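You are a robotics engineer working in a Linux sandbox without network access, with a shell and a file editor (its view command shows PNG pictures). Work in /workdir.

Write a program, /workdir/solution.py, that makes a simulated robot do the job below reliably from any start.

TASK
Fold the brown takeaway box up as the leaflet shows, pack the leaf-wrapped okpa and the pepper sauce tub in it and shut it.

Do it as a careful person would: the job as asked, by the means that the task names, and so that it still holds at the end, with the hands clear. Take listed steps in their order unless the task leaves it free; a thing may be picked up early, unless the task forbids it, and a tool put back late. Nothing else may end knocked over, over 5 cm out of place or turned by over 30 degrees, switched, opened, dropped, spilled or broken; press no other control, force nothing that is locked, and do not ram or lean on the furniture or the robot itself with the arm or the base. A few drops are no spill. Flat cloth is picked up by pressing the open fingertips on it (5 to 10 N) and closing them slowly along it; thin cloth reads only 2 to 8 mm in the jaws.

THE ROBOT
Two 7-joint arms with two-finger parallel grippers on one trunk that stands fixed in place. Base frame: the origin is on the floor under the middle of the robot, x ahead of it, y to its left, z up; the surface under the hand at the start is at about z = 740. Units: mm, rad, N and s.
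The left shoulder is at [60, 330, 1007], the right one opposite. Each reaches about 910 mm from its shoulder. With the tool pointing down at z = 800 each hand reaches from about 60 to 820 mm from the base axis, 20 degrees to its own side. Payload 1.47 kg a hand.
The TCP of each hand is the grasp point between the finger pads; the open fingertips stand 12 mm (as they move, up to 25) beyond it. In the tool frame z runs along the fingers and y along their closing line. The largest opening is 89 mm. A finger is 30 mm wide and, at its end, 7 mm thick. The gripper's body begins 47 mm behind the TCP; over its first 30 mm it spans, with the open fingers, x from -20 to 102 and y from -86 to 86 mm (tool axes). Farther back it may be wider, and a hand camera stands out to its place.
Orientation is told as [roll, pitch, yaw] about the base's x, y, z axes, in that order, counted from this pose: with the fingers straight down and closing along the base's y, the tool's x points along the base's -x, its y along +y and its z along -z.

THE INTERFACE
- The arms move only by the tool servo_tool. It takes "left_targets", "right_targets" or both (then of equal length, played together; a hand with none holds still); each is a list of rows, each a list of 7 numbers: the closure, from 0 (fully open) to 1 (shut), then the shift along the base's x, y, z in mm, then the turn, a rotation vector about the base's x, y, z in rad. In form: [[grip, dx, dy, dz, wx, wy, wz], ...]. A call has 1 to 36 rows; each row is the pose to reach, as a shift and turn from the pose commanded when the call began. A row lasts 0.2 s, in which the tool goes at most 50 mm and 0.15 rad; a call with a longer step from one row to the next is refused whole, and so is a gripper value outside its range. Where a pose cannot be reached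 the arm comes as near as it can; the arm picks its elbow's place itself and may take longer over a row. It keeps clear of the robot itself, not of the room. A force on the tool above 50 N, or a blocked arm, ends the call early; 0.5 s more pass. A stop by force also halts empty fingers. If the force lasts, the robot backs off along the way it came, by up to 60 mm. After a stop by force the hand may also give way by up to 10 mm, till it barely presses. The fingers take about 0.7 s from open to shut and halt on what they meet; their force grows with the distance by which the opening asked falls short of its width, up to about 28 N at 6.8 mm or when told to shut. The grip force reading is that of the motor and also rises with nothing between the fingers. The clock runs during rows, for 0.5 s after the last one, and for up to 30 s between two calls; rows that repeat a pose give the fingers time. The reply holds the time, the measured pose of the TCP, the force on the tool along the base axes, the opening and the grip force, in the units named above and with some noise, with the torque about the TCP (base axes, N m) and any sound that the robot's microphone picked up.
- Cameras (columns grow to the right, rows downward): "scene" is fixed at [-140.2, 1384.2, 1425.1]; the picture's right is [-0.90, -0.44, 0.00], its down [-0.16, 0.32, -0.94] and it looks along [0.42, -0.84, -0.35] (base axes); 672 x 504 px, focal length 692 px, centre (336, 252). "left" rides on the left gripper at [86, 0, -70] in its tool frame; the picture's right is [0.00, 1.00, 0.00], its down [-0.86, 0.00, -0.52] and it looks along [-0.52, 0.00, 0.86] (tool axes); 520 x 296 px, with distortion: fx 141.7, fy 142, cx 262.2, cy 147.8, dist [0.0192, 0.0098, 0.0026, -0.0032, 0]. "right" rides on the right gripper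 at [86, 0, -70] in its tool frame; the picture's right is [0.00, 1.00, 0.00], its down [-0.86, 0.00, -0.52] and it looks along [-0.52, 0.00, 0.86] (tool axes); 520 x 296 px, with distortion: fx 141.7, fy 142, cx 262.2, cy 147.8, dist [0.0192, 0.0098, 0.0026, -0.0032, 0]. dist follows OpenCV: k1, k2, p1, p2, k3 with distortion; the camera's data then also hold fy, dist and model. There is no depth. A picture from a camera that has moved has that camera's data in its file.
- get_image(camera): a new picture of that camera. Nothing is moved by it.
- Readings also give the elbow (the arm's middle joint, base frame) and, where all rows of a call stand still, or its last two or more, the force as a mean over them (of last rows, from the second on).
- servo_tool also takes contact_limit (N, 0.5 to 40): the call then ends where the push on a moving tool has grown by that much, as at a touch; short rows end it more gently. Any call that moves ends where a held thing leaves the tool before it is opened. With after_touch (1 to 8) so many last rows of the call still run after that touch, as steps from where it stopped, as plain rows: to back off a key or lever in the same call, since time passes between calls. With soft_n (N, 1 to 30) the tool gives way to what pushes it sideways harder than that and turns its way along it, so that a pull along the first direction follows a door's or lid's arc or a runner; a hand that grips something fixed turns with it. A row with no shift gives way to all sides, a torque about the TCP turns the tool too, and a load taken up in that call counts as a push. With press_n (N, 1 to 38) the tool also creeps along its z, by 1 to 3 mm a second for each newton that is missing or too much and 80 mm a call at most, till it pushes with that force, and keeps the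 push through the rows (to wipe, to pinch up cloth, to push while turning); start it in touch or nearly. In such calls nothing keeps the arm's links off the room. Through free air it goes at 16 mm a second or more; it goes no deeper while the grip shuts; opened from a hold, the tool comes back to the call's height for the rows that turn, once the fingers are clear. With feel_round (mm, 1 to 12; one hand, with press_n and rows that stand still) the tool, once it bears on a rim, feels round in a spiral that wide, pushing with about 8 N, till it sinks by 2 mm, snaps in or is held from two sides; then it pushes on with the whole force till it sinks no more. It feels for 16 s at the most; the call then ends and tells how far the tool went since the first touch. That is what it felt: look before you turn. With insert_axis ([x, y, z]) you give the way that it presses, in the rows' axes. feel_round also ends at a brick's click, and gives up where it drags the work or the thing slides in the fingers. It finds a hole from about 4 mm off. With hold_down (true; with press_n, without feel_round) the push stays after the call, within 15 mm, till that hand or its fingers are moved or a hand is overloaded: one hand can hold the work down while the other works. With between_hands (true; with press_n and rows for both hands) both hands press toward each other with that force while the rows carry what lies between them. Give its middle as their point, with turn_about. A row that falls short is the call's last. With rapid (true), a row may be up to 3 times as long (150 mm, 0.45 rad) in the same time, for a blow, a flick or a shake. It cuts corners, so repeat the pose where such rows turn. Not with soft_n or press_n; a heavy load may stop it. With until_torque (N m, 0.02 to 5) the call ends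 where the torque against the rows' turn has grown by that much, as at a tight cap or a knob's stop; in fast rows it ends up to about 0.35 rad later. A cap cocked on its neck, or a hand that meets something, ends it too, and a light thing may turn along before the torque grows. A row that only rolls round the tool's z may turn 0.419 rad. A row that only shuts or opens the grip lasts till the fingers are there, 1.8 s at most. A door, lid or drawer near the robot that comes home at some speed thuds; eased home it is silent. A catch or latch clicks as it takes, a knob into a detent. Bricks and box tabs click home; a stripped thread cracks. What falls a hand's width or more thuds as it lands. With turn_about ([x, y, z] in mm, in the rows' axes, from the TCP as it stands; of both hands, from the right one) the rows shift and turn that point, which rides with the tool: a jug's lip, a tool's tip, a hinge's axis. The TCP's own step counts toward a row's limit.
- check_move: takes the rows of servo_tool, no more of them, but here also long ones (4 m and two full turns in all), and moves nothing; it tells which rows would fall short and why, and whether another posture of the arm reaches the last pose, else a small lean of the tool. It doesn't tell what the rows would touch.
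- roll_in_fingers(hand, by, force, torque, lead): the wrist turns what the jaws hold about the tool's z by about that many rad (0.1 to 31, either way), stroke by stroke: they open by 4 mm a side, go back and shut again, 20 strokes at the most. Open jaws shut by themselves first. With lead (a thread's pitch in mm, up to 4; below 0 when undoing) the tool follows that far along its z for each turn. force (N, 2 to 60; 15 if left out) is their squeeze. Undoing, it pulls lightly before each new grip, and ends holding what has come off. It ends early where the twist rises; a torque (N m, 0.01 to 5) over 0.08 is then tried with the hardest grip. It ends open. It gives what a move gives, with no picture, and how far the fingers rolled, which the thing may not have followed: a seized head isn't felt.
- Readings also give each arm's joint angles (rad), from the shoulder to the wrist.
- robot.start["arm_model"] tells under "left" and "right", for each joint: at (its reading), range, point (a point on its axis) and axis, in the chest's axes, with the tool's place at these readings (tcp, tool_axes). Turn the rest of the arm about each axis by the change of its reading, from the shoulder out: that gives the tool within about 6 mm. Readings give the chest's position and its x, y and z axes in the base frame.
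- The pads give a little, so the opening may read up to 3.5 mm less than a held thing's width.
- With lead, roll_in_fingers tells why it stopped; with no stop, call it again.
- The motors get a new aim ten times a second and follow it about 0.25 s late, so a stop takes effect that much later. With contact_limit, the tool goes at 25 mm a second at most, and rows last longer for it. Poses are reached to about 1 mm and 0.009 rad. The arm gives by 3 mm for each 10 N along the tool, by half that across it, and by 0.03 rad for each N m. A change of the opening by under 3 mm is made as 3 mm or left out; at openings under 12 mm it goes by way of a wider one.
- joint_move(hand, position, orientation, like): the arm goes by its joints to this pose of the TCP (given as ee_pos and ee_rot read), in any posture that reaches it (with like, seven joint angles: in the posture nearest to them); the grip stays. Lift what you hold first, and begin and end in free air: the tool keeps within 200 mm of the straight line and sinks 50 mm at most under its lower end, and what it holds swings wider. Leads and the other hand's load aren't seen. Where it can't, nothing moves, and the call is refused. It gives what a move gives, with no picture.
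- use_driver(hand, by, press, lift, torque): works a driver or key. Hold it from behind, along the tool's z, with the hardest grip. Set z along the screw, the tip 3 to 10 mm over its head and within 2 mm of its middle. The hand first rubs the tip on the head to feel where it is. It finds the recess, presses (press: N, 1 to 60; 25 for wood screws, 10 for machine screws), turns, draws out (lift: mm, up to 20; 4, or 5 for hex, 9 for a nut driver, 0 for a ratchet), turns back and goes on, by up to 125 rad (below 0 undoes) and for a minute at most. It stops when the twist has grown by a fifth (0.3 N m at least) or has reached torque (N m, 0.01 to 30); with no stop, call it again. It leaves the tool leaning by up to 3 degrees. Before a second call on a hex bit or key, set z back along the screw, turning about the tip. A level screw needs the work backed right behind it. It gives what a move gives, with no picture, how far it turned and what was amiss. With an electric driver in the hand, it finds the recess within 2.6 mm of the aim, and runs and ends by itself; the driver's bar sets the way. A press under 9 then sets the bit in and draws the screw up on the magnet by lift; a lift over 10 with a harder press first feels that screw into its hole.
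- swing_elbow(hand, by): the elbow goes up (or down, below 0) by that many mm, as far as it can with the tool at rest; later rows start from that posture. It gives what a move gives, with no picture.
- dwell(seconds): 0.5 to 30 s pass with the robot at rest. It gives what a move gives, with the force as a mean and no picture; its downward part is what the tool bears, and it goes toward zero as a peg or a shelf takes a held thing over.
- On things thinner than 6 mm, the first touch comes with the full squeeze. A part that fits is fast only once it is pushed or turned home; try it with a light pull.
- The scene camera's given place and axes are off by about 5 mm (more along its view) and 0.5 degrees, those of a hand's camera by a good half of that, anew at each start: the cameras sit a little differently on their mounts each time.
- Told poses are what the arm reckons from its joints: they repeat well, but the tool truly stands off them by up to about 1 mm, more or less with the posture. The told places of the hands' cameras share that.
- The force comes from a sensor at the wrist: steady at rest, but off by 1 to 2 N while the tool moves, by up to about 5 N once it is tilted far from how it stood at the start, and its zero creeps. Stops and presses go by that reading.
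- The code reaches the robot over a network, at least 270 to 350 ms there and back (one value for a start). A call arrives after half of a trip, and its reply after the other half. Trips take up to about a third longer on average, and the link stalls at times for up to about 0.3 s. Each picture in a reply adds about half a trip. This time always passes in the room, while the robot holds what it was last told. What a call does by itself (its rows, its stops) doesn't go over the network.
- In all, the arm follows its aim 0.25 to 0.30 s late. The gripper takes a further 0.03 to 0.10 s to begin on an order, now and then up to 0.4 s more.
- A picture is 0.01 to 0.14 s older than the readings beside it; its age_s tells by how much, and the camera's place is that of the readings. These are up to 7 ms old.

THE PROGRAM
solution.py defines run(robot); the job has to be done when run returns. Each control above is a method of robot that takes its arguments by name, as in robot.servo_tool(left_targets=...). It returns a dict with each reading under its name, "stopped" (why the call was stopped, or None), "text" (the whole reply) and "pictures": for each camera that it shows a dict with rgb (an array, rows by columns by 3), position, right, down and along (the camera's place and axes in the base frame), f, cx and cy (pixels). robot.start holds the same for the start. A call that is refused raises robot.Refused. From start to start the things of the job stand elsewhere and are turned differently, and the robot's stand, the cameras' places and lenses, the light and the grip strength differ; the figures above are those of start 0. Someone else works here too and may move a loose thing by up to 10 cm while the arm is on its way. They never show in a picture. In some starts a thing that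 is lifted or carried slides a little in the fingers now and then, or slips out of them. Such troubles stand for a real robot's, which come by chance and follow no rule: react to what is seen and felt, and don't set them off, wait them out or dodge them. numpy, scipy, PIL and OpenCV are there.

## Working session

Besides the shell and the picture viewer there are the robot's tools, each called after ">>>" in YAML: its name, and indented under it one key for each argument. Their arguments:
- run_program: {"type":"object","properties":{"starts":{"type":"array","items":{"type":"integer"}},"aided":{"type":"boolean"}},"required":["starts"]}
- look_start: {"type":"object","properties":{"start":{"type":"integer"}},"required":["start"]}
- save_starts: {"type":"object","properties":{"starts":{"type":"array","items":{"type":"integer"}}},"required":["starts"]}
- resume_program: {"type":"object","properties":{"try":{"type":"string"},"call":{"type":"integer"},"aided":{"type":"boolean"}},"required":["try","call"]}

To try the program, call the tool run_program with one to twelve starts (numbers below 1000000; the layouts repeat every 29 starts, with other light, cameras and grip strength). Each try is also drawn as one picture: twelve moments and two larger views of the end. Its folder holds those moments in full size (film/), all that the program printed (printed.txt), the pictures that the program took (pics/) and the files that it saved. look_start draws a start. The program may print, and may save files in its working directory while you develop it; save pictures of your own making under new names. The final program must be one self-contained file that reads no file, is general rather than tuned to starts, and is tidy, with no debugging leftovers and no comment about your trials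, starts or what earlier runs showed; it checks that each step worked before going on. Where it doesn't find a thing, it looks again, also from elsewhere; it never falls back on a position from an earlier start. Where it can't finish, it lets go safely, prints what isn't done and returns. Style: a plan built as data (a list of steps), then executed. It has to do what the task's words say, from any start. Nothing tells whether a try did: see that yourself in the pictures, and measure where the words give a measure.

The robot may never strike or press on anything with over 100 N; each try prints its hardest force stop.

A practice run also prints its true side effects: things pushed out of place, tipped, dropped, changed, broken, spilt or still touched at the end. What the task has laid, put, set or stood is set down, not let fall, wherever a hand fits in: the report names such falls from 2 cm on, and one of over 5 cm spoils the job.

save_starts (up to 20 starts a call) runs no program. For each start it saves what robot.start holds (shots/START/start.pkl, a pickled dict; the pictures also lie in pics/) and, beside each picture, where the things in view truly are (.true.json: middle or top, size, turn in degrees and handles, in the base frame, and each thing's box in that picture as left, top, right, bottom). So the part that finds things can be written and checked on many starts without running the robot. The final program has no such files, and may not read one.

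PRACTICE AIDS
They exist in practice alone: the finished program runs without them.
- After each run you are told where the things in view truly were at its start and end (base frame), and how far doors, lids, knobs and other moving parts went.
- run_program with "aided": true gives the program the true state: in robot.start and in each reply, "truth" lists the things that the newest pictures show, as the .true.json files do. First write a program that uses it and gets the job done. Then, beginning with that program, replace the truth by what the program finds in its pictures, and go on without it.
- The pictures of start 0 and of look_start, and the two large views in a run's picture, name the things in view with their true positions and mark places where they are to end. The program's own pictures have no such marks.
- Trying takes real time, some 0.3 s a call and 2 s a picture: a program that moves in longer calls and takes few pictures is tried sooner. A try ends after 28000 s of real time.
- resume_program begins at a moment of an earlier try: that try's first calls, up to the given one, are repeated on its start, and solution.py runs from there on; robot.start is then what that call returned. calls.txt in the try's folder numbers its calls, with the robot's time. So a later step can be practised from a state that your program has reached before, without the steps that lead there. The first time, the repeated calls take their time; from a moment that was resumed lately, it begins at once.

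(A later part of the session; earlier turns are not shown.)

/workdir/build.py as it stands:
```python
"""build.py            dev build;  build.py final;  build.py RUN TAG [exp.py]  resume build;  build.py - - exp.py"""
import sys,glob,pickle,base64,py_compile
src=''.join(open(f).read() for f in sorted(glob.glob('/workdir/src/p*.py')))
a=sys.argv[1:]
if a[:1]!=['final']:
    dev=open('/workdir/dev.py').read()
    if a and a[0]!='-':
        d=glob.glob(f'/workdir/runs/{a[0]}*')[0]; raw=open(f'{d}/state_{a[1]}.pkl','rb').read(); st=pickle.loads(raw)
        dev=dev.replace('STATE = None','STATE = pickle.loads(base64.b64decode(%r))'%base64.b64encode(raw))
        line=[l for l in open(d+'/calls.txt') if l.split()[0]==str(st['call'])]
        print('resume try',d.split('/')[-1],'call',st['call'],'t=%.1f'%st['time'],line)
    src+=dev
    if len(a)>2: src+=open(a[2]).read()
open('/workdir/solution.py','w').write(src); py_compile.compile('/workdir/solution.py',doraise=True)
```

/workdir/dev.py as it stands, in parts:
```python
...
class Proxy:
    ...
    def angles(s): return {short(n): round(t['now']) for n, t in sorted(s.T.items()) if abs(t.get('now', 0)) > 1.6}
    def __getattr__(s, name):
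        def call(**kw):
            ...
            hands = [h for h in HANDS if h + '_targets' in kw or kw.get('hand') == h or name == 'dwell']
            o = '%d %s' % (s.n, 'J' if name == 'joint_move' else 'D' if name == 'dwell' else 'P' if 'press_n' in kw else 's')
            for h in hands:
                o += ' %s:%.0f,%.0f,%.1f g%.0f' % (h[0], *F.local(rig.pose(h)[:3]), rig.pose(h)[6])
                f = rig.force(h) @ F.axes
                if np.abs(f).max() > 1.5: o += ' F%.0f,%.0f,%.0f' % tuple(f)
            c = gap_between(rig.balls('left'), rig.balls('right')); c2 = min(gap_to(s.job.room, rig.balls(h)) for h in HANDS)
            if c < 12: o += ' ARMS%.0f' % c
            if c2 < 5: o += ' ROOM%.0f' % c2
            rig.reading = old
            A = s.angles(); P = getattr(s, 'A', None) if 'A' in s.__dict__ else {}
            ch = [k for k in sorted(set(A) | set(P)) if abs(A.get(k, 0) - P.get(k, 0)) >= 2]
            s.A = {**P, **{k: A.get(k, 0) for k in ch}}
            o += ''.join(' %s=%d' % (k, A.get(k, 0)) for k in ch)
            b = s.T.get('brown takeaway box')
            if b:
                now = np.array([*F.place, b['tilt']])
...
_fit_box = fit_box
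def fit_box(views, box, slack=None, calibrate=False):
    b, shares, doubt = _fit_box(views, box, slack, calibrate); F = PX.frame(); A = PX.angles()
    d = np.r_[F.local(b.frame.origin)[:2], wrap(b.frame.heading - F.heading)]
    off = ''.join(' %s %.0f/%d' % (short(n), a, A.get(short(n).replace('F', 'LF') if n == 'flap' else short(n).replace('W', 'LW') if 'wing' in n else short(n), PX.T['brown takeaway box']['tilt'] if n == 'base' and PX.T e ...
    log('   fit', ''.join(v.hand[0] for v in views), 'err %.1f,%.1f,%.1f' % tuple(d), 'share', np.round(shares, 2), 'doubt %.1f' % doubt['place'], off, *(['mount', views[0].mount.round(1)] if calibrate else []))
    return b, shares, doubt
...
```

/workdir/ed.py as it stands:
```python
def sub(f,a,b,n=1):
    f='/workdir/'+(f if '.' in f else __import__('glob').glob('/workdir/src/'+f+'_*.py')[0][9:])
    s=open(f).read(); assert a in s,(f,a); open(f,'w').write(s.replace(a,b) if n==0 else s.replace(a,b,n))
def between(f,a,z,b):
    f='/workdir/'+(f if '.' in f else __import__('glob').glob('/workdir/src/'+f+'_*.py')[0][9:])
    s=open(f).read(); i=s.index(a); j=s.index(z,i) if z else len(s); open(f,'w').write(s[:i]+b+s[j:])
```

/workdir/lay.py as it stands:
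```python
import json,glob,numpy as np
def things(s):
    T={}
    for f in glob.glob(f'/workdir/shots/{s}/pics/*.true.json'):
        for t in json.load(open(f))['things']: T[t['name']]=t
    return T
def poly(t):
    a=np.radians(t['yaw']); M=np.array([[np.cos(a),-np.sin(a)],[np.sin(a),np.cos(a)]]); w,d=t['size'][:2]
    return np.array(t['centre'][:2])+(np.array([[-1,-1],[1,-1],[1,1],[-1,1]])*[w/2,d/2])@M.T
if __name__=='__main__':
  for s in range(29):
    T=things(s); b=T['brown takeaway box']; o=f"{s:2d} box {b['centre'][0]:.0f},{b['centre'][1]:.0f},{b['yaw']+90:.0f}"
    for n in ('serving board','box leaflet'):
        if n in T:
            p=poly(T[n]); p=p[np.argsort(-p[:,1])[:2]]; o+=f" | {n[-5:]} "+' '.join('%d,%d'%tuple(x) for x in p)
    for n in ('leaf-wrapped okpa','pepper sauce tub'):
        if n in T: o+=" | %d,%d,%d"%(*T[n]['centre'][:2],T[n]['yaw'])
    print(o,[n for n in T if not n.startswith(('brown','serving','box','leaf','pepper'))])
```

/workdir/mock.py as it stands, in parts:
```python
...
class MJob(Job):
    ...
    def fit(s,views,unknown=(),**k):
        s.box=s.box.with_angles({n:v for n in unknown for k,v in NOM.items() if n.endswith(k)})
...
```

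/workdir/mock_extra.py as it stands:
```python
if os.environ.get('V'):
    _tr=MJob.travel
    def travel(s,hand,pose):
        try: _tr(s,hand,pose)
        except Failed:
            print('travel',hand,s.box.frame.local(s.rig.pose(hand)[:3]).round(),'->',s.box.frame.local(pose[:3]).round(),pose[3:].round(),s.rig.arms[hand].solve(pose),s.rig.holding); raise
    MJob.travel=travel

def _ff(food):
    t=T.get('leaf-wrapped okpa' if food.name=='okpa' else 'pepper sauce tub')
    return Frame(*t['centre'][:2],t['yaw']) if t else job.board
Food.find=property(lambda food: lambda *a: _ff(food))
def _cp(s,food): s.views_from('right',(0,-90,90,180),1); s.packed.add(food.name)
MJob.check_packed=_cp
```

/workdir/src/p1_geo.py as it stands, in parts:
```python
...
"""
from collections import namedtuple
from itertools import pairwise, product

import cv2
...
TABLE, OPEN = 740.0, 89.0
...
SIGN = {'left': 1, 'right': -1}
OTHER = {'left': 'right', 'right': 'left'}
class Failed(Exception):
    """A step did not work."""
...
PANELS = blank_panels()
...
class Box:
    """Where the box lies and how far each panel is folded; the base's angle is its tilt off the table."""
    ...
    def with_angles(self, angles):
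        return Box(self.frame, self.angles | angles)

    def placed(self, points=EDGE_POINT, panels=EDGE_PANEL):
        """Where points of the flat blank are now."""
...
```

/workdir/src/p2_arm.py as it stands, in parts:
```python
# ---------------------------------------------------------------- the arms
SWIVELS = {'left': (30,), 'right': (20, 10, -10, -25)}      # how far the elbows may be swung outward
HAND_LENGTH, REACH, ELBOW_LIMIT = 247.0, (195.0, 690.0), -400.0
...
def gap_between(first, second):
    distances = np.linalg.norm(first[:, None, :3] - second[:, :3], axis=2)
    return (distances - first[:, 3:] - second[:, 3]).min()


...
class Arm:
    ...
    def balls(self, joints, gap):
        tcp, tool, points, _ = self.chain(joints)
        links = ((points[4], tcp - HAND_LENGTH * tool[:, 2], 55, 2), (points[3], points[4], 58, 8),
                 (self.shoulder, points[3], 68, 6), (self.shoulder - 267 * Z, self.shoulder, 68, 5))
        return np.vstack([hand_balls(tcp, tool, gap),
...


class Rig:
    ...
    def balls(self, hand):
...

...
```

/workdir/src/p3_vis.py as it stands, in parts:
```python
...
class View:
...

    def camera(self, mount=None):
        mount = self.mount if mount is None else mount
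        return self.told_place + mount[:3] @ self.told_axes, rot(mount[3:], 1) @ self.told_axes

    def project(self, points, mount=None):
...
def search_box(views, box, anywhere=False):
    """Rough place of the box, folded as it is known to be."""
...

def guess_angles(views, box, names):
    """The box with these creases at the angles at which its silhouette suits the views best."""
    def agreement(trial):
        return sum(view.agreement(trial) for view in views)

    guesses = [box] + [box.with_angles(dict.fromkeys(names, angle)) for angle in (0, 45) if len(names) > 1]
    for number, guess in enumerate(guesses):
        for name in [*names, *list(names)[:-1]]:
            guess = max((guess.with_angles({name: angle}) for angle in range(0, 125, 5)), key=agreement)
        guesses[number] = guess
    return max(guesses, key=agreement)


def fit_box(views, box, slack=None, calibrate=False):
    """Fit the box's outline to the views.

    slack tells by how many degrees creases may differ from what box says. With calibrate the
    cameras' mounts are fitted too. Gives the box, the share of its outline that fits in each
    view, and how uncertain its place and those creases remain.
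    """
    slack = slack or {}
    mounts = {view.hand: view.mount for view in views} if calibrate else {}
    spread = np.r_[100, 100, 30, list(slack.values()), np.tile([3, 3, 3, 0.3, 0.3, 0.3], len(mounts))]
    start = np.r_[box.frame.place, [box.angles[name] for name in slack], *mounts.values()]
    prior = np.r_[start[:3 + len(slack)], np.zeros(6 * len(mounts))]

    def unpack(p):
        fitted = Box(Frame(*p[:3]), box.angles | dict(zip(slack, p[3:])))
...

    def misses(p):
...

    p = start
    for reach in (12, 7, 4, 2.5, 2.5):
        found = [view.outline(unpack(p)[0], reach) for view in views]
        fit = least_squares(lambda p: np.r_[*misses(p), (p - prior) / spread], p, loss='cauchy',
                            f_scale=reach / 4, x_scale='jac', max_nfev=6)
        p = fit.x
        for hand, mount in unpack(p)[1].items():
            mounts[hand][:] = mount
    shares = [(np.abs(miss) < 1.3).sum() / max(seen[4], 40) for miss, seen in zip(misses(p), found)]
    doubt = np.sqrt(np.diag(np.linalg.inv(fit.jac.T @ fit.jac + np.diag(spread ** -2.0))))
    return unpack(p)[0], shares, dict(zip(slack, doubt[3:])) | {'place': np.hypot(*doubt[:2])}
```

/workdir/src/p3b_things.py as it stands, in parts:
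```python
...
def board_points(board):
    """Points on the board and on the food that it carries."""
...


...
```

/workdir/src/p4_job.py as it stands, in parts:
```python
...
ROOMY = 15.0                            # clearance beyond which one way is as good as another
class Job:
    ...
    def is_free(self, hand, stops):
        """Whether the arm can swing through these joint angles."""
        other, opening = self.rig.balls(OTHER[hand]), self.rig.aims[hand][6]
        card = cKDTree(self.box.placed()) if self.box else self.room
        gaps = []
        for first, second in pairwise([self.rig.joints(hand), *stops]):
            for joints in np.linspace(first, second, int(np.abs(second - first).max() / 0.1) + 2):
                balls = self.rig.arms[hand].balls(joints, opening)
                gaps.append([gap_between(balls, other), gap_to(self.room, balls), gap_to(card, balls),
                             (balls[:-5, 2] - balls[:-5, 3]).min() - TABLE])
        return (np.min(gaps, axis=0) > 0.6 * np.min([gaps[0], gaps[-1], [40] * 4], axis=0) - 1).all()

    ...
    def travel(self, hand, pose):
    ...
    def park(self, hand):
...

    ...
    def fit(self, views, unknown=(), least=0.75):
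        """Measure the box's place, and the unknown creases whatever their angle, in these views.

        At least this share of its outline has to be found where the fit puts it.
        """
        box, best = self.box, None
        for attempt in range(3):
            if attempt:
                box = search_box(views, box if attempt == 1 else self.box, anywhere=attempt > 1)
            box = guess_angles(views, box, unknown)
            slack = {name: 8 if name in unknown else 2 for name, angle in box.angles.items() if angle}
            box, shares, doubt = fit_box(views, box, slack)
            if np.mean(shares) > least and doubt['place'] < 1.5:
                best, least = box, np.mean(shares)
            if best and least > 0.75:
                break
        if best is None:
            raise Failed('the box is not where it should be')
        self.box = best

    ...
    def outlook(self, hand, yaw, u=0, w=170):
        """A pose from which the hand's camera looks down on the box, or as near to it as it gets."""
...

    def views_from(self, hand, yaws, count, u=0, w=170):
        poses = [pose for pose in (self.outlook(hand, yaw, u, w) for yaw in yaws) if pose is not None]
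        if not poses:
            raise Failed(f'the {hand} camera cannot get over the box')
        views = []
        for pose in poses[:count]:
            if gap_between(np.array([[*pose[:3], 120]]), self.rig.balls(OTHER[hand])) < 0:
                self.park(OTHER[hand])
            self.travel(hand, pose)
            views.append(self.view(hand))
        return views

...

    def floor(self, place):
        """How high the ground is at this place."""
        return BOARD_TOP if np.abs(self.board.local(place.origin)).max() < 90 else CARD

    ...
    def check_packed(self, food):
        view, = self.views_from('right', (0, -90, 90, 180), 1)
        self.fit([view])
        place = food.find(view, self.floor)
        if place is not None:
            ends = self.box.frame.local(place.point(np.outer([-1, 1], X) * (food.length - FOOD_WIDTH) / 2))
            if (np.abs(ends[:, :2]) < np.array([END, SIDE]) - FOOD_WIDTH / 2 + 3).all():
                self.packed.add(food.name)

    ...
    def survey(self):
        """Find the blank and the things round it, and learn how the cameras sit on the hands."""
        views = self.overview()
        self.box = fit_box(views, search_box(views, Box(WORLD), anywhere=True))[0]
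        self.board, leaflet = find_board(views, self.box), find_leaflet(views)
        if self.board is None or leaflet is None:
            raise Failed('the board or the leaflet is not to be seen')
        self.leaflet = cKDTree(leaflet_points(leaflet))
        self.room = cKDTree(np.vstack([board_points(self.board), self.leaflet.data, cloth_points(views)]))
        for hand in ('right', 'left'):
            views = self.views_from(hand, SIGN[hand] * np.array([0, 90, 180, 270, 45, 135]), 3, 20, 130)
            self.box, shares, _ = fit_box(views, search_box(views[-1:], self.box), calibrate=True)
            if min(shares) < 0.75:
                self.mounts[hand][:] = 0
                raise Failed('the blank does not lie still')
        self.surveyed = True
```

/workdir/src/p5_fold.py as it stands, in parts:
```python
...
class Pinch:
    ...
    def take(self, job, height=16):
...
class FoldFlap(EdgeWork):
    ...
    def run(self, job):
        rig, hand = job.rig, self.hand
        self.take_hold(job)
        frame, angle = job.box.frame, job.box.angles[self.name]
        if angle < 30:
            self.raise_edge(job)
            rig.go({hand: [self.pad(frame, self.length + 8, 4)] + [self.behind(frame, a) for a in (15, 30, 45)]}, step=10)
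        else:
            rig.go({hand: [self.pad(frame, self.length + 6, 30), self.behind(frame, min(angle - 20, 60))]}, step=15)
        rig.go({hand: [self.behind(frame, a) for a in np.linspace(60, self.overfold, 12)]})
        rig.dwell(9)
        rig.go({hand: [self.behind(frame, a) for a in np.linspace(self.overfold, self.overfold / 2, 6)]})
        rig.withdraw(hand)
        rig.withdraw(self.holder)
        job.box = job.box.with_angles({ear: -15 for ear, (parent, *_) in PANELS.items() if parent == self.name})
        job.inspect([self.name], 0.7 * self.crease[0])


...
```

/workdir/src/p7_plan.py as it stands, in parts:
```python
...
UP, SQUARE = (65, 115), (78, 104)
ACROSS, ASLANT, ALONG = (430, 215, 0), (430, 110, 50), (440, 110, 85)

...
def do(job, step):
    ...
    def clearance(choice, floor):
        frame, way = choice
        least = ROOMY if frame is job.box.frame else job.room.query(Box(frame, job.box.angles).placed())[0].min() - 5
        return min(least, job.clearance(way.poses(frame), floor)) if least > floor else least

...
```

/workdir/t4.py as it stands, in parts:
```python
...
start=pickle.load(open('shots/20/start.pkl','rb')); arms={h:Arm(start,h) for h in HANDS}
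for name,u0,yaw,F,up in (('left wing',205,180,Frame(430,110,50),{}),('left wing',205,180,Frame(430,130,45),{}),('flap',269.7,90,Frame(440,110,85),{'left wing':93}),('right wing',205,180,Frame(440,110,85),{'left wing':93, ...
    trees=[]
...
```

View /workdir/v/m.png

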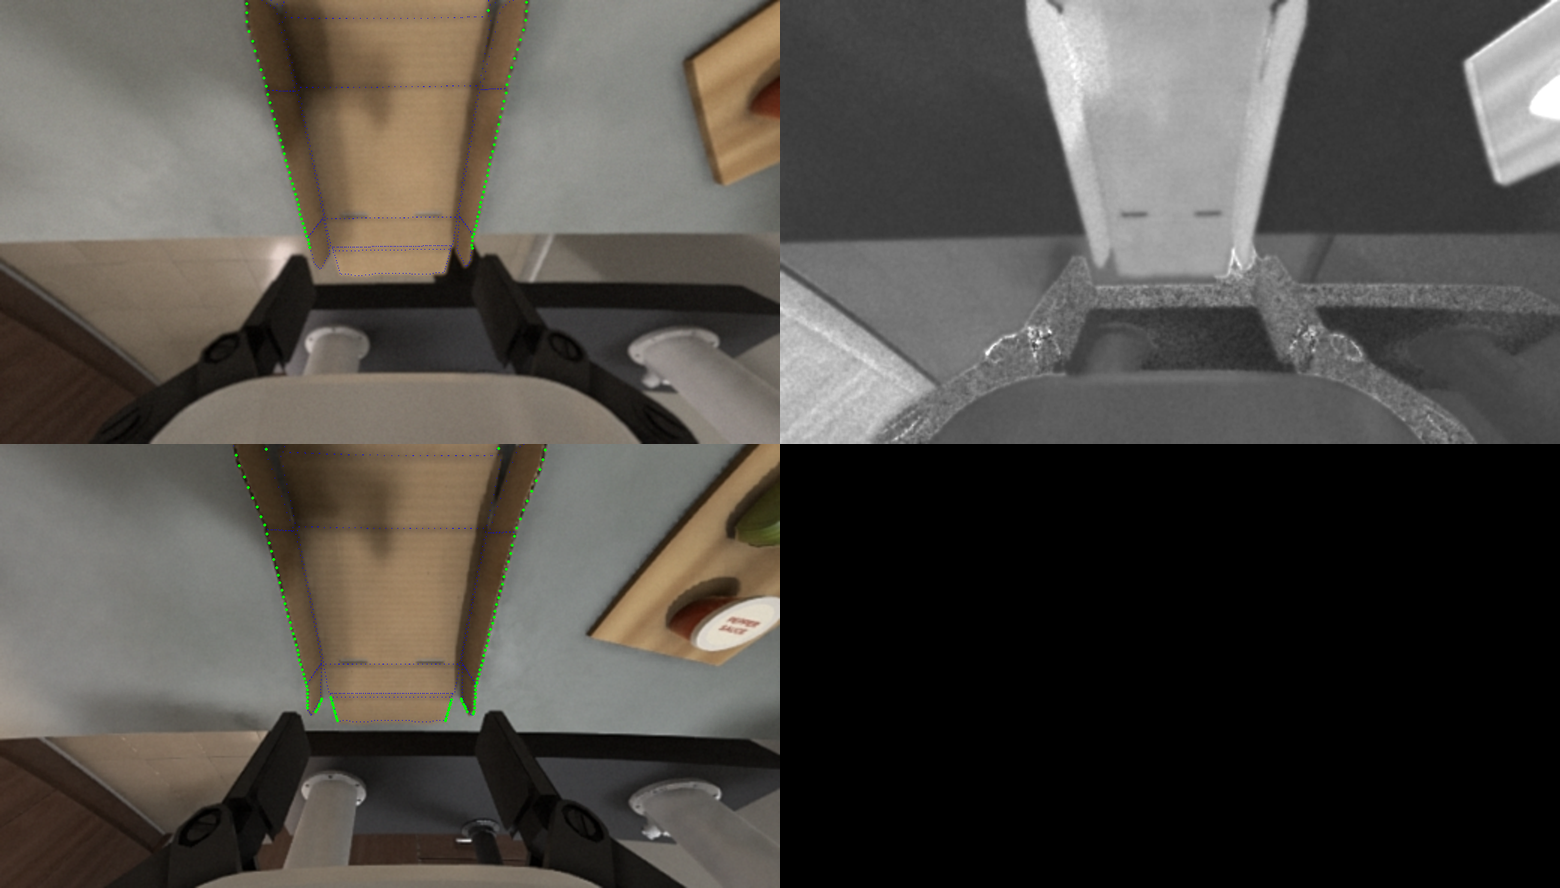

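```bash
cd /workdir && python3 - <<'E'
from ed import *
sub('p1',"from collections import namedtuple\nfrom itertools import pairwise, product","from collections import namedtuple\nfrom copy import copy\nfrom itertools import islice, pairwise, product")
sub('p2',"'right': (20, 10, -10, -25)}      #","'right': (20, 10, 0, -12, -25, -35)}      #")
sub('p2',"-400.0","-365.0")
sub('p3','''    def camera(self, mount=None):''','''    def without(self, points):
        """The same view with the region of these points blocked."""
        view = copy(self)
        view.valid = cv2.fillPoly(self.valid.copy(), [cv2.convexHull(self.project(points).astype(np.int32))], 0)
        return view

    def camera(self, mount=None):''')
between('p3','def guess_angles','def fit_box','''def guess_angles(views, box, names):
    """The box with these creases at the angles that suit the views best; what they don't show stays as it is."""
    def agreement(trial):
        change = sum(abs(trial.angles[name] - box.angles[name]) for name in names)
        return sum(view.agreement(trial) for view in views) - 1.5 * change

    guesses = [box] + [box.with_angles(dict.fromkeys(names, angle)) for angle in (0, 45) if len(names) > 1]
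    for number, guess in enumerate(guesses):
        for name in [*names, *list(names)[:-1]]:
            guess = max((guess.with_angles({name: angle}) for angle in range(0, 125, 5)), key=agreement)
        guesses[number] = guess
    return max(guesses, key=agreement)


''')
sub('p3','''Gives the box, the share of its outline that fits in each
    view, and how uncertain its place and those creases remain.''','''Gives the box, the share of its outline that fits, and how
    uncertain its place remains.''')
between('p3','    shares = [(np.abs',None,'''    share = (np.abs(np.concatenate(misses(p))) < 1.3).sum() / max(sum(seen[4] for seen in found), 40)
    variance = np.diag(np.linalg.inv(fit.jac.T @ fit.jac + np.diag(spread ** -2.0)))
    return unpack(p)[0], share, np.sqrt(variance[:2].sum())


''')
sub('p4','''                             (balls[:-5, 2] - balls[:-5, 3]).min() - TABLE])
        return (np.min(gaps, axis=0) > 0.6 * np.min([gaps[0], gaps[-1], [40] * 4], axis=0) - 1).all()''','''                             (balls[:-5, 2] - balls[:-5, 3]).min() - TABLE, balls[:, 1].min() - ELBOW_LIMIT + 25])
        at_ends = np.min([gaps[0], gaps[-1]], axis=0).clip(max=40)
        return (np.min(gaps, axis=0) > at_ends - 0.4 * np.abs(at_ends) - 1).all()''')
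sub('p4','''        box, best = self.box, None
''','''        views = [view.without(board_points(self.board)) for view in views]
        box, best = self.box, None
''')
sub('p4','''            box, shares, doubt = fit_box(views, box, slack)
            if np.mean(shares) > least and doubt['place'] < 1.5:
                best, least = box, np.mean(shares)
''','''            box, share, doubt = fit_box(views, box, slack)
            if share > least and doubt < 2:
                best, least = box, share
''')
between('p4','    def views_from','    def floor','''    def views_from(self, hand, yaws, u=0, w=170):
        """Views of the box, one after the other, with the hand turned to those yaws that it can take."""
        poses = [pose for pose in (self.outlook(hand, yaw, u, w) for yaw in yaws) if pose is not None]
        if not poses:
            raise Failed(f'the {hand} camera cannot get over the box')
        for pose in poses:
            if gap_between(np.array([[*pose[:3], 120]]), self.rig.balls(OTHER[hand])) < 0:
                self.park(OTHER[hand])
            self.travel(hand, pose)
            yield self.view(hand)

    def inspect(self, unknown=(), u=0):
        """Measure the box from above, with more views till they suffice."""
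        views = []
        for view in islice(self.views_from('left', (180, 90, 0, -90), u), 3):
            views.append(view)
            try:
                return self.fit(views, unknown)
            except Failed:
                continue
        self.fit(views, unknown, least=0.6)

''')
sub('p4','''        view, = self.views_from('right', (0, -90, 90, 180), 1)
        self.fit([view])
''','''        view = next(self.views_from('right', (0, -90, 90, 180)))
        self.fit([view], least=0.5)
''')
sub('p4','''            views = self.views_from(hand, SIGN[hand] * np.array([0, 90, 180, 270, 45, 135]), 3, 20, 130)
            self.box, shares, _ = fit_box(views, search_box(views[-1:], self.box), calibrate=True)
            if min(shares) < 0.75:
''','''            views = list(islice(self.views_from(hand, SIGN[hand] * np.array([0, 90, 180, 270, 45, 135]), 20, 130), 3))
            self.box, share, _ = fit_box(views, search_box(views[-1:], self.box), calibrate=True)
            if share < 0.82:
''')
sub('p5','''        job.box = job.box.with_angles({ear: -15 for ear, (parent, *_) in PANELS.items() if parent == self.name})
''','''        ears = {ear: -10 for ear, (parent, *_) in PANELS.items() if parent == self.name}
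        job.box = job.box.with_angles(ears | {self.name: 0.58 * self.overfold})
''')
sub('p7','''        least = ROOMY if frame is job.box.frame else job.room.query(Box(frame, job.box.angles).placed())[0].min() - 5
''','''        stays = frame is job.box.frame and job.box.angles['base'] < 10
        least = ROOMY if stays else min(job.room.query(Box(frame, job.box.angles | tilt).placed())[0].min() - 5
                                        for tilt in ({}, {'base': 0}))
''')
sub('dev.py',"'doubt %.1f' % doubt['place']","'doubt %.1f' % doubt")
sub('dev.py',"            if c2 < 5:","            if r['right_elbow'][1] < -375: o += ' ELBOW%.0f' % r['right_elbow'][1]\n            if c2 < 5:")
E
cat mock.py
```

```text
import pickle,sys,glob,time,os
from lay import things
G={}; exec(''.join(open(f).read() for f in sorted(glob.glob('src/p*.py'))),G); globals().update({k:v for k,v in G.items() if not k.startswith('__')})
NOM={'side':87,'ear':87,'inner wall':22,'wing':92,'flap':72,'back wall':46}
class Mock:
    class Refused(Exception): pass
    def __init__(s,start):
        s.start=start; s.r={k:v for k,v in start.items() if k.startswith(('left_','right_'))}; s.arms={h:Arm(start,h) for h in HANDS}; s.worst=[99,99]; s.job=None; s.nj=0
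    def put(s,h,tcp,axes,j=None):
        s.r[h+'_ee_pos']=tcp; s.r[h+'_ee_rot']=Rotation.from_matrix(axes@FINGERS_DOWN).as_euler('xyz')
        if j is None: j=s.arms[h].solve(pose_of(tcp,axes,s.r[h+'_finger_gap']),np.array(s.r[h+'_joint angles']))
        if j is None: print('   NOIK',h,s.job.box.frame.local(tcp).round()); return
        if abs(j[6]-s.r[h+'_joint angles'][6])>3 and s.servo: print('   J7 WRAP',h)
        s.r[h+'_joint angles']=j
        B=[s.arms[k].balls(np.array(s.r[k+'_joint angles']),s.r[k+'_finger_gap']) for k in HANDS]
        s.worst=np.minimum(s.worst,[gap_between(*B),min(gap_to(s.job.room,b) for b in B)])
    def reply(s): return {**s.r,'stopped':None,'text':'heard: click, click'}
    def dwell(s,seconds): return s.reply()
    def joint_move(s,hand,position,orientation,like):
        s.nj+=1; s.servo=False; s.put(hand,np.array(position),Rotation.from_euler('xyz',orientation).as_matrix()@FINGERS_DOWN,np.array(like)); return s.reply()
    def servo_tool(s,**kw):
        s.servo=True
        for h in HANDS:
            rows=kw.get(h+'_targets')
            if not rows: continue
            assert len(rows)<=36; R=np.array([[0]*7]+rows); assert np.linalg.norm(np.diff(R[:,1:4],axis=0),axis=1).max()<=50,'step'
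            Q=Rotation.from_rotvec(R[:,4:]); assert (Q[1:]*Q[:-1].inv()).magnitude().max()<=0.15,'turn'
            p=np.array(s.r[h+'_ee_pos']); A=Rotation.from_euler('xyz',s.r[h+'_ee_rot']).as_matrix()@FINGERS_DOWN
            for r in rows[::-1][::5][::-1]:
                s.r[h+'_finger_gap']=max(3,(1-r[0])*89)+2*(48<(1-r[0])*89<49.5); s.put(h,p+r[1:4],Rotation.from_rotvec(r[4:]).as_matrix()@A)
            s.r[h+'_ft_force']=-np.array(kw.get('insert_axis',[0,0,0]))*kw.get('press_n',0)
        return s.reply()
class MJob(Job):
    def view(s,hand): return None
    def fit(s,views,unknown=(),**k):
        s.box=s.box.with_angles({n:v for n in unknown for k,v in NOM.items() if n.endswith(k)})
    def survey(s):
        s.surveyed=True
        s.overview(); t=T['brown takeaway box']; s.box=Box(Frame(*t['centre'][:2],t['yaw']+90))
        V=[View(start['pictures'][h],h,np.zeros(6),np.array([[0,0,0,1.]])) for h in HANDS]
        t=T.get('serving board'); s.board=Frame(*t['centre'][:2],t['yaw']) if t else Frame(460,-220,10)
        t=T.get('box leaflet'); lf=find_leaflet(V)
        if t: lf=Frame(*Frame(*t['centre'][:2],t['yaw']+90).point([-96.5,0,0])[:2],t['yaw']+90)
        s.leaflet=cKDTree(leaflet_points(lf)); s.room=cKDTree(np.vstack([board_points(s.board),s.leaflet.data,cloth_points(V)]))
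        for hand in ('right','left'):
            n=len(s.views_from(hand, SIGN[hand] * np.array([0, 90, 180, 270, 45, 135]), 3, 20, 130)); assert n==3,n
exec(open('mock_extra.py').read()) if os.path.exists('mock_extra.py') else None
bo=G['best_of']
def best_of(choices,clearance):
    c=bo(choices,clearance); r=clearance(c,-99)
    if isinstance(c,np.ndarray): out.append('g%d'%r*int(r<14))
    elif isinstance(c[0],Frame): out.append('%d,%d,%d'%tuple(c[0].place)+(' %s>%s y%d h%d/%d'%(c[1].hand[0],c[1].name[0],c[1].yaw,c[1].hold[2],np.hypot(*c[1].hold[3])) if isinstance(c[1],FoldFlap) and 'side' in c[1].name else '')+(' r%d'%r if r<14 else ''))
    elif isinstance(c[0],list): out.append('<%s%s%s>'%(c[1].hand[0],c[1].side[0],' r%d'%r if r<14 else ''))
    return c
G['best_of']=best_of
for s in (map(int,sys.argv[1:]) if len(sys.argv)>1 else range(29)):
    start=pickle.load(open(f'shots/{s}/start.pkl','rb')); T=things(s); out=[]; t0=time.time()
    m=Mock(start); job=m.job=MJob(m)
    try:
        job.survey()
        for step in PLAN:
            for _ in range(2):
                if not is_done(job,step): do(job,step)
            assert is_done(job,step),step.title
            out.append('|')
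    except Failed as e: out.append('FAILED %s'%e)
    print(s,*out,'worst',np.round(m.worst),'J',m.nj,'%.0fs'%(time.time()-t0),flush=True)
```

```bash
cd /workdir && sed -i 's/n=len(s.views_from(hand, SIGN\[hand\] \* np.array(\[0, 90, 180, 270, 45, 135\]), 3, 20, 130))/n=len(list(islice(s.views_from(hand, SIGN[hand] * np.array([0, 90, 180, 270, 45, 135]), 20, 130),3)))/' mock.py && (timeout 570 python3 mock.py 0 1 2 3 4 5 6 7 8 9 10 11 12 13 14 > m1.txt 2>&1 & timeout 570 python3 mock.py 15 16 17 18 19 20 21 22 23 24 25 26 27 28 > m2.txt 2>&1; wait); cat m1.txt m2.txt | sed -E 's/430,215,0//g; s/485,205,10//g; s/430,110,50//g; s/440,110,85//g; s/<ll>//g; s/ +/ /g; s/ y180 h180\/22//g' | cut -c1-220
```

```text
0 492,151,9 l>l r>r y180 h-90/22 | | 450,215,0 | | 430,130,50 | 430,130,50 | | | | | | | worst [ 15. -12.] J 72 4s
1 605,177,121 r>l y180 h90/10 r>r y180 h-90/22 | | 450,215,0 | | | | | | | | | | worst [ 15. -14.] J 71 4s
2 504,182,25 l>l r>r y180 h-90/22 | | 450,215,0 | | | | | | | | | | worst [ 15. -12.] J 72 4s
3 533,140,40 l>l y180 h90/10 r>r y180 h-90/22 | | 450,215,0 | | | | | | | | | | worst [ 15. -13.] J 70 4s
4 435,120,60 r>r y180 h0/22 l>l y180 h90/22 <lr> | | 450,215,0 | | | | | | | | | | worst [ 15. -12.] J 70 4s
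5 537,27,-2 l>l r>r y180 h-90/22 | | 450,215,0 | | | | | | | | | | worst [ 15. -12.] J 72 4s
6 364,241,-9 l>l 430,255,0 r>r y180 h-90/23 | 410,215,10 | 430,255,0 | 485,225,10 | 450,170,60 | 370,190,30 | 400,190,95 | 420,190,115 | 440,170,75 | 440,170,75 | 440,170,75 | 440,170,75 | worst [ 11. -13.] J 81 17s
7 480,283,80 l>r y180 h-90/23 430,255,10 l>l y180 h90/22 <lr> | 390,235,10 | 470,255,10 | 485,205,20 | | | | | | | | | worst [ 15. -12.] J 70 8s
8 487,133,31 l>l r>r y180 h-90/22 | | 450,215,0 | | | | | | | | | | worst [ 15. -11.] J 72 4s
9 428,228,33 l>l r>r y180 h-90/22 | | 450,215,0 | | 410,130,50 | 410,130,50 | | | | | | | worst [ 15. -12.] J 69 4s
10 539,119,-1 l>l r>r y180 h-90/22 | | 450,215,0 | | | | | | | | | | worst [ 15. -11.] J 72 4s
11 401,245,-4 l>l 401,245,-4 r>r y180 h-90/23 | 401,245,-4 | 450,215,0 | 485,225,10 | 450,150,50 | 430,150,40 | 480,130,105 | 480,130,105 | 480,150,85 | 480,150,85 | 480,150,85 | 440,170,75 | worst [ 11. -12.] J 77 8s
12 466,180,18 l>l r>r y180 h-90/22 | | 450,215,0 | | | | | | | | | | worst [ 15. -12.] J 73 3s
13 441,136,-11 l>l r>r y180 h-90/22 | | 450,215,0 | | | | | | | | | | worst [ 15. -14.] J 72 3s
14 521,270,-6 l>l r>r y180 h-90/22 | | 450,235,0 | | 430,150,50 | 430,150,50 | | | | | | 440,130,85 | worst [ 15. -12.] J 76 4s
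15 471,168,-19 l>l r>r y180 h-90/22 | | 450,215,0 | | | | | | | | | | worst [ 15. -13.] J 73 4s
16 406,77,85 r>r y180 h0/22 l>l y180 h90/22 <lr> | | 450,215,0 | | | | | | | | | | worst [ 15. -14.] J 72 4s
17 471,73,9 l>l r>r y180 h-90/22 | | 450,215,0 | | | | | | | | | | worst [ 15. -12.] J 69 4s
18 515,93,20 l>l r>r y180 h-90/22 | | 450,215,0 | | | | | | | | | | worst [ 15. -13.] J 72 4s
19 362,29,-5 l>l r>r y180 h-90/22 | | 450,215,0 | | | | | | | | | | worst [ 15. -12.] J 69 4s
20 411,222,31 r>r l>l y180 h90/22 <lr> | 430,235,0 | 450,215,0 | | | | | | | | | | worst [ 15. -13.] J 71 4s
21 535,137,13 l>l r>r y180 h-90/22 | | 450,215,0 | | | | | | | | | | worst [ 15. -13.] J 71 4s
22 507,116,-18 l>l r>r y180 h-90/22 | | 450,215,0 | | | | | | | | | | worst [ 15. -12.] J 72 3s
23 443,226,-15 l>l 443,226,-15 r>r y180 h-90/22 | 443,226,-15 | 443,226,-15 | | 390,150,50 | 390,150,50 | 440,150,85 | 420,150,95 | 420,150,95 | 420,150,95 | 420,150,95 | 420,150,95 | worst [ 15. -12.] J 68 4s
24 379,38,1 l>l r>r y180 h-90/22 | | 450,215,0 | | | | | | | | | | worst [ 15. -12.] J 70 4s
25 392,147,3 l>l r>r y180 h-90/22 | 430,235,0 | 450,215,0 | | 410,110,50 | 410,110,50 | | | | | | | worst [ 15. -13.] J 73 4s
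26 415,167,-11 l>l r>r y180 h-90/22 | | 450,215,0 | | | | | | | | | | worst [ 15. -13.] J 73 4s
27 439,40,12 l>l r>r y180 h-90/22 | | 450,215,0 | | | | | | | | | | worst [ 15. -13.] J 70 4s
28 430,87,-2 l>l r>r y180 h-90/22 | | 450,215,0 | | | | | | | | | | worst [ 15. -13.] J 69 3s
```

```bash
cd /workdir && sed -i 's/ACROSS, ASLANT, ALONG = (430, 215, 0)/ACROSS, ASLANT, ALONG = (450, 215, 0)/' src/p7_plan.py && cat > M <<'E'
#!/bin/bash
cd /workdir; (timeout 570 python3 mock.py 0 1 2 3 4 5 6 7 8 9 10 11 12 13 14 > m1.txt 2>&1 & timeout 570 python3 mock.py 15 16 17 18 19 20 21 22 23 24 25 26 27 28 > m2.txt 2>&1; wait)
cat m1.txt m2.txt | sed -E 's/450,215,0//g; s/485,205,10//g; s/430,110,50//g; s/440,110,85//g; s/<ll>//g; s/ +/ /g; s/ y180//g; s/ h180\/22//g; s/ h-90\/22//; s/ worst \[ 15\. -1.\.\]//; s/(\| )+/| /g' | cut -c1-220
E
chmod +x M; ./M | grep -vE '^[0-9]+ [-0-9,]+ l>l r>r \| J'; python3 build.py
```

```text
0 492,151,9 l>l r>r | 430,130,50 | 430,130,50 | J 71 3s
1 605,177,121 r>l h90/10 r>r | J 70 3s
3 533,140,40 l>l h90/10 r>r | J 69 3s
4 435,120,60 r>r h0/22 l>l h90/22 <lr> | J 69 4s
6 364,241,-9 l>l 450,255,0 r>r | 410,215,10 | 470,235,10 | 470,235,10 | 450,170,60 | 370,190,30 | 400,190,95 | 420,190,115 | 440,170,75 | 440,170,75 | 440,170,75 | 440,170,75 | worst [ 12. -13.] J 82 16s
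7 480,283,80 l>r h-90/23 450,255,10 l>l h90/22 <lr> | 390,235,10 | 470,255,10 | 485,205,20 | J 70 8s
9 428,228,33 l>l r>r | 410,130,50 | 410,130,50 | J 68 4s
11 401,245,-4 l>l 401,245,-4 r>r h-90/23 | 401,245,-4 | 485,225,10 | 450,150,50 | 430,150,40 | 480,130,105 | 480,130,105 | 480,150,85 | 480,150,85 | 480,150,85 | 440,170,75 | worst [ 11. -12.] J 77 8s
12 466,180,18 l>l 466,180,18 r>r | J 73 3s
14 521,270,-6 l>l 430,215,0 r>r | 430,215,0 | 450,235,0 | 430,150,50 | 430,150,50 | 440,130,85 | J 76 4s
16 406,77,85 r>r h0/22 l>l h90/22 <lr> | J 71 4s
20 411,222,31 r>r l>l h90/22 <lr> | 430,235,0 | J 71 4s
23 443,226,-15 l>l 443,226,-15 r>r | 443,226,-15 | 443,226,-15 | 390,150,50 | 390,150,50 | 440,150,85 | 420,150,95 | 420,150,95 | 420,150,95 | 420,150,95 | 420,150,95 | J 68 4s
25 392,147,3 l>l r>r | 430,235,0 | 410,110,50 | 410,110,50 | J 73 4s
```

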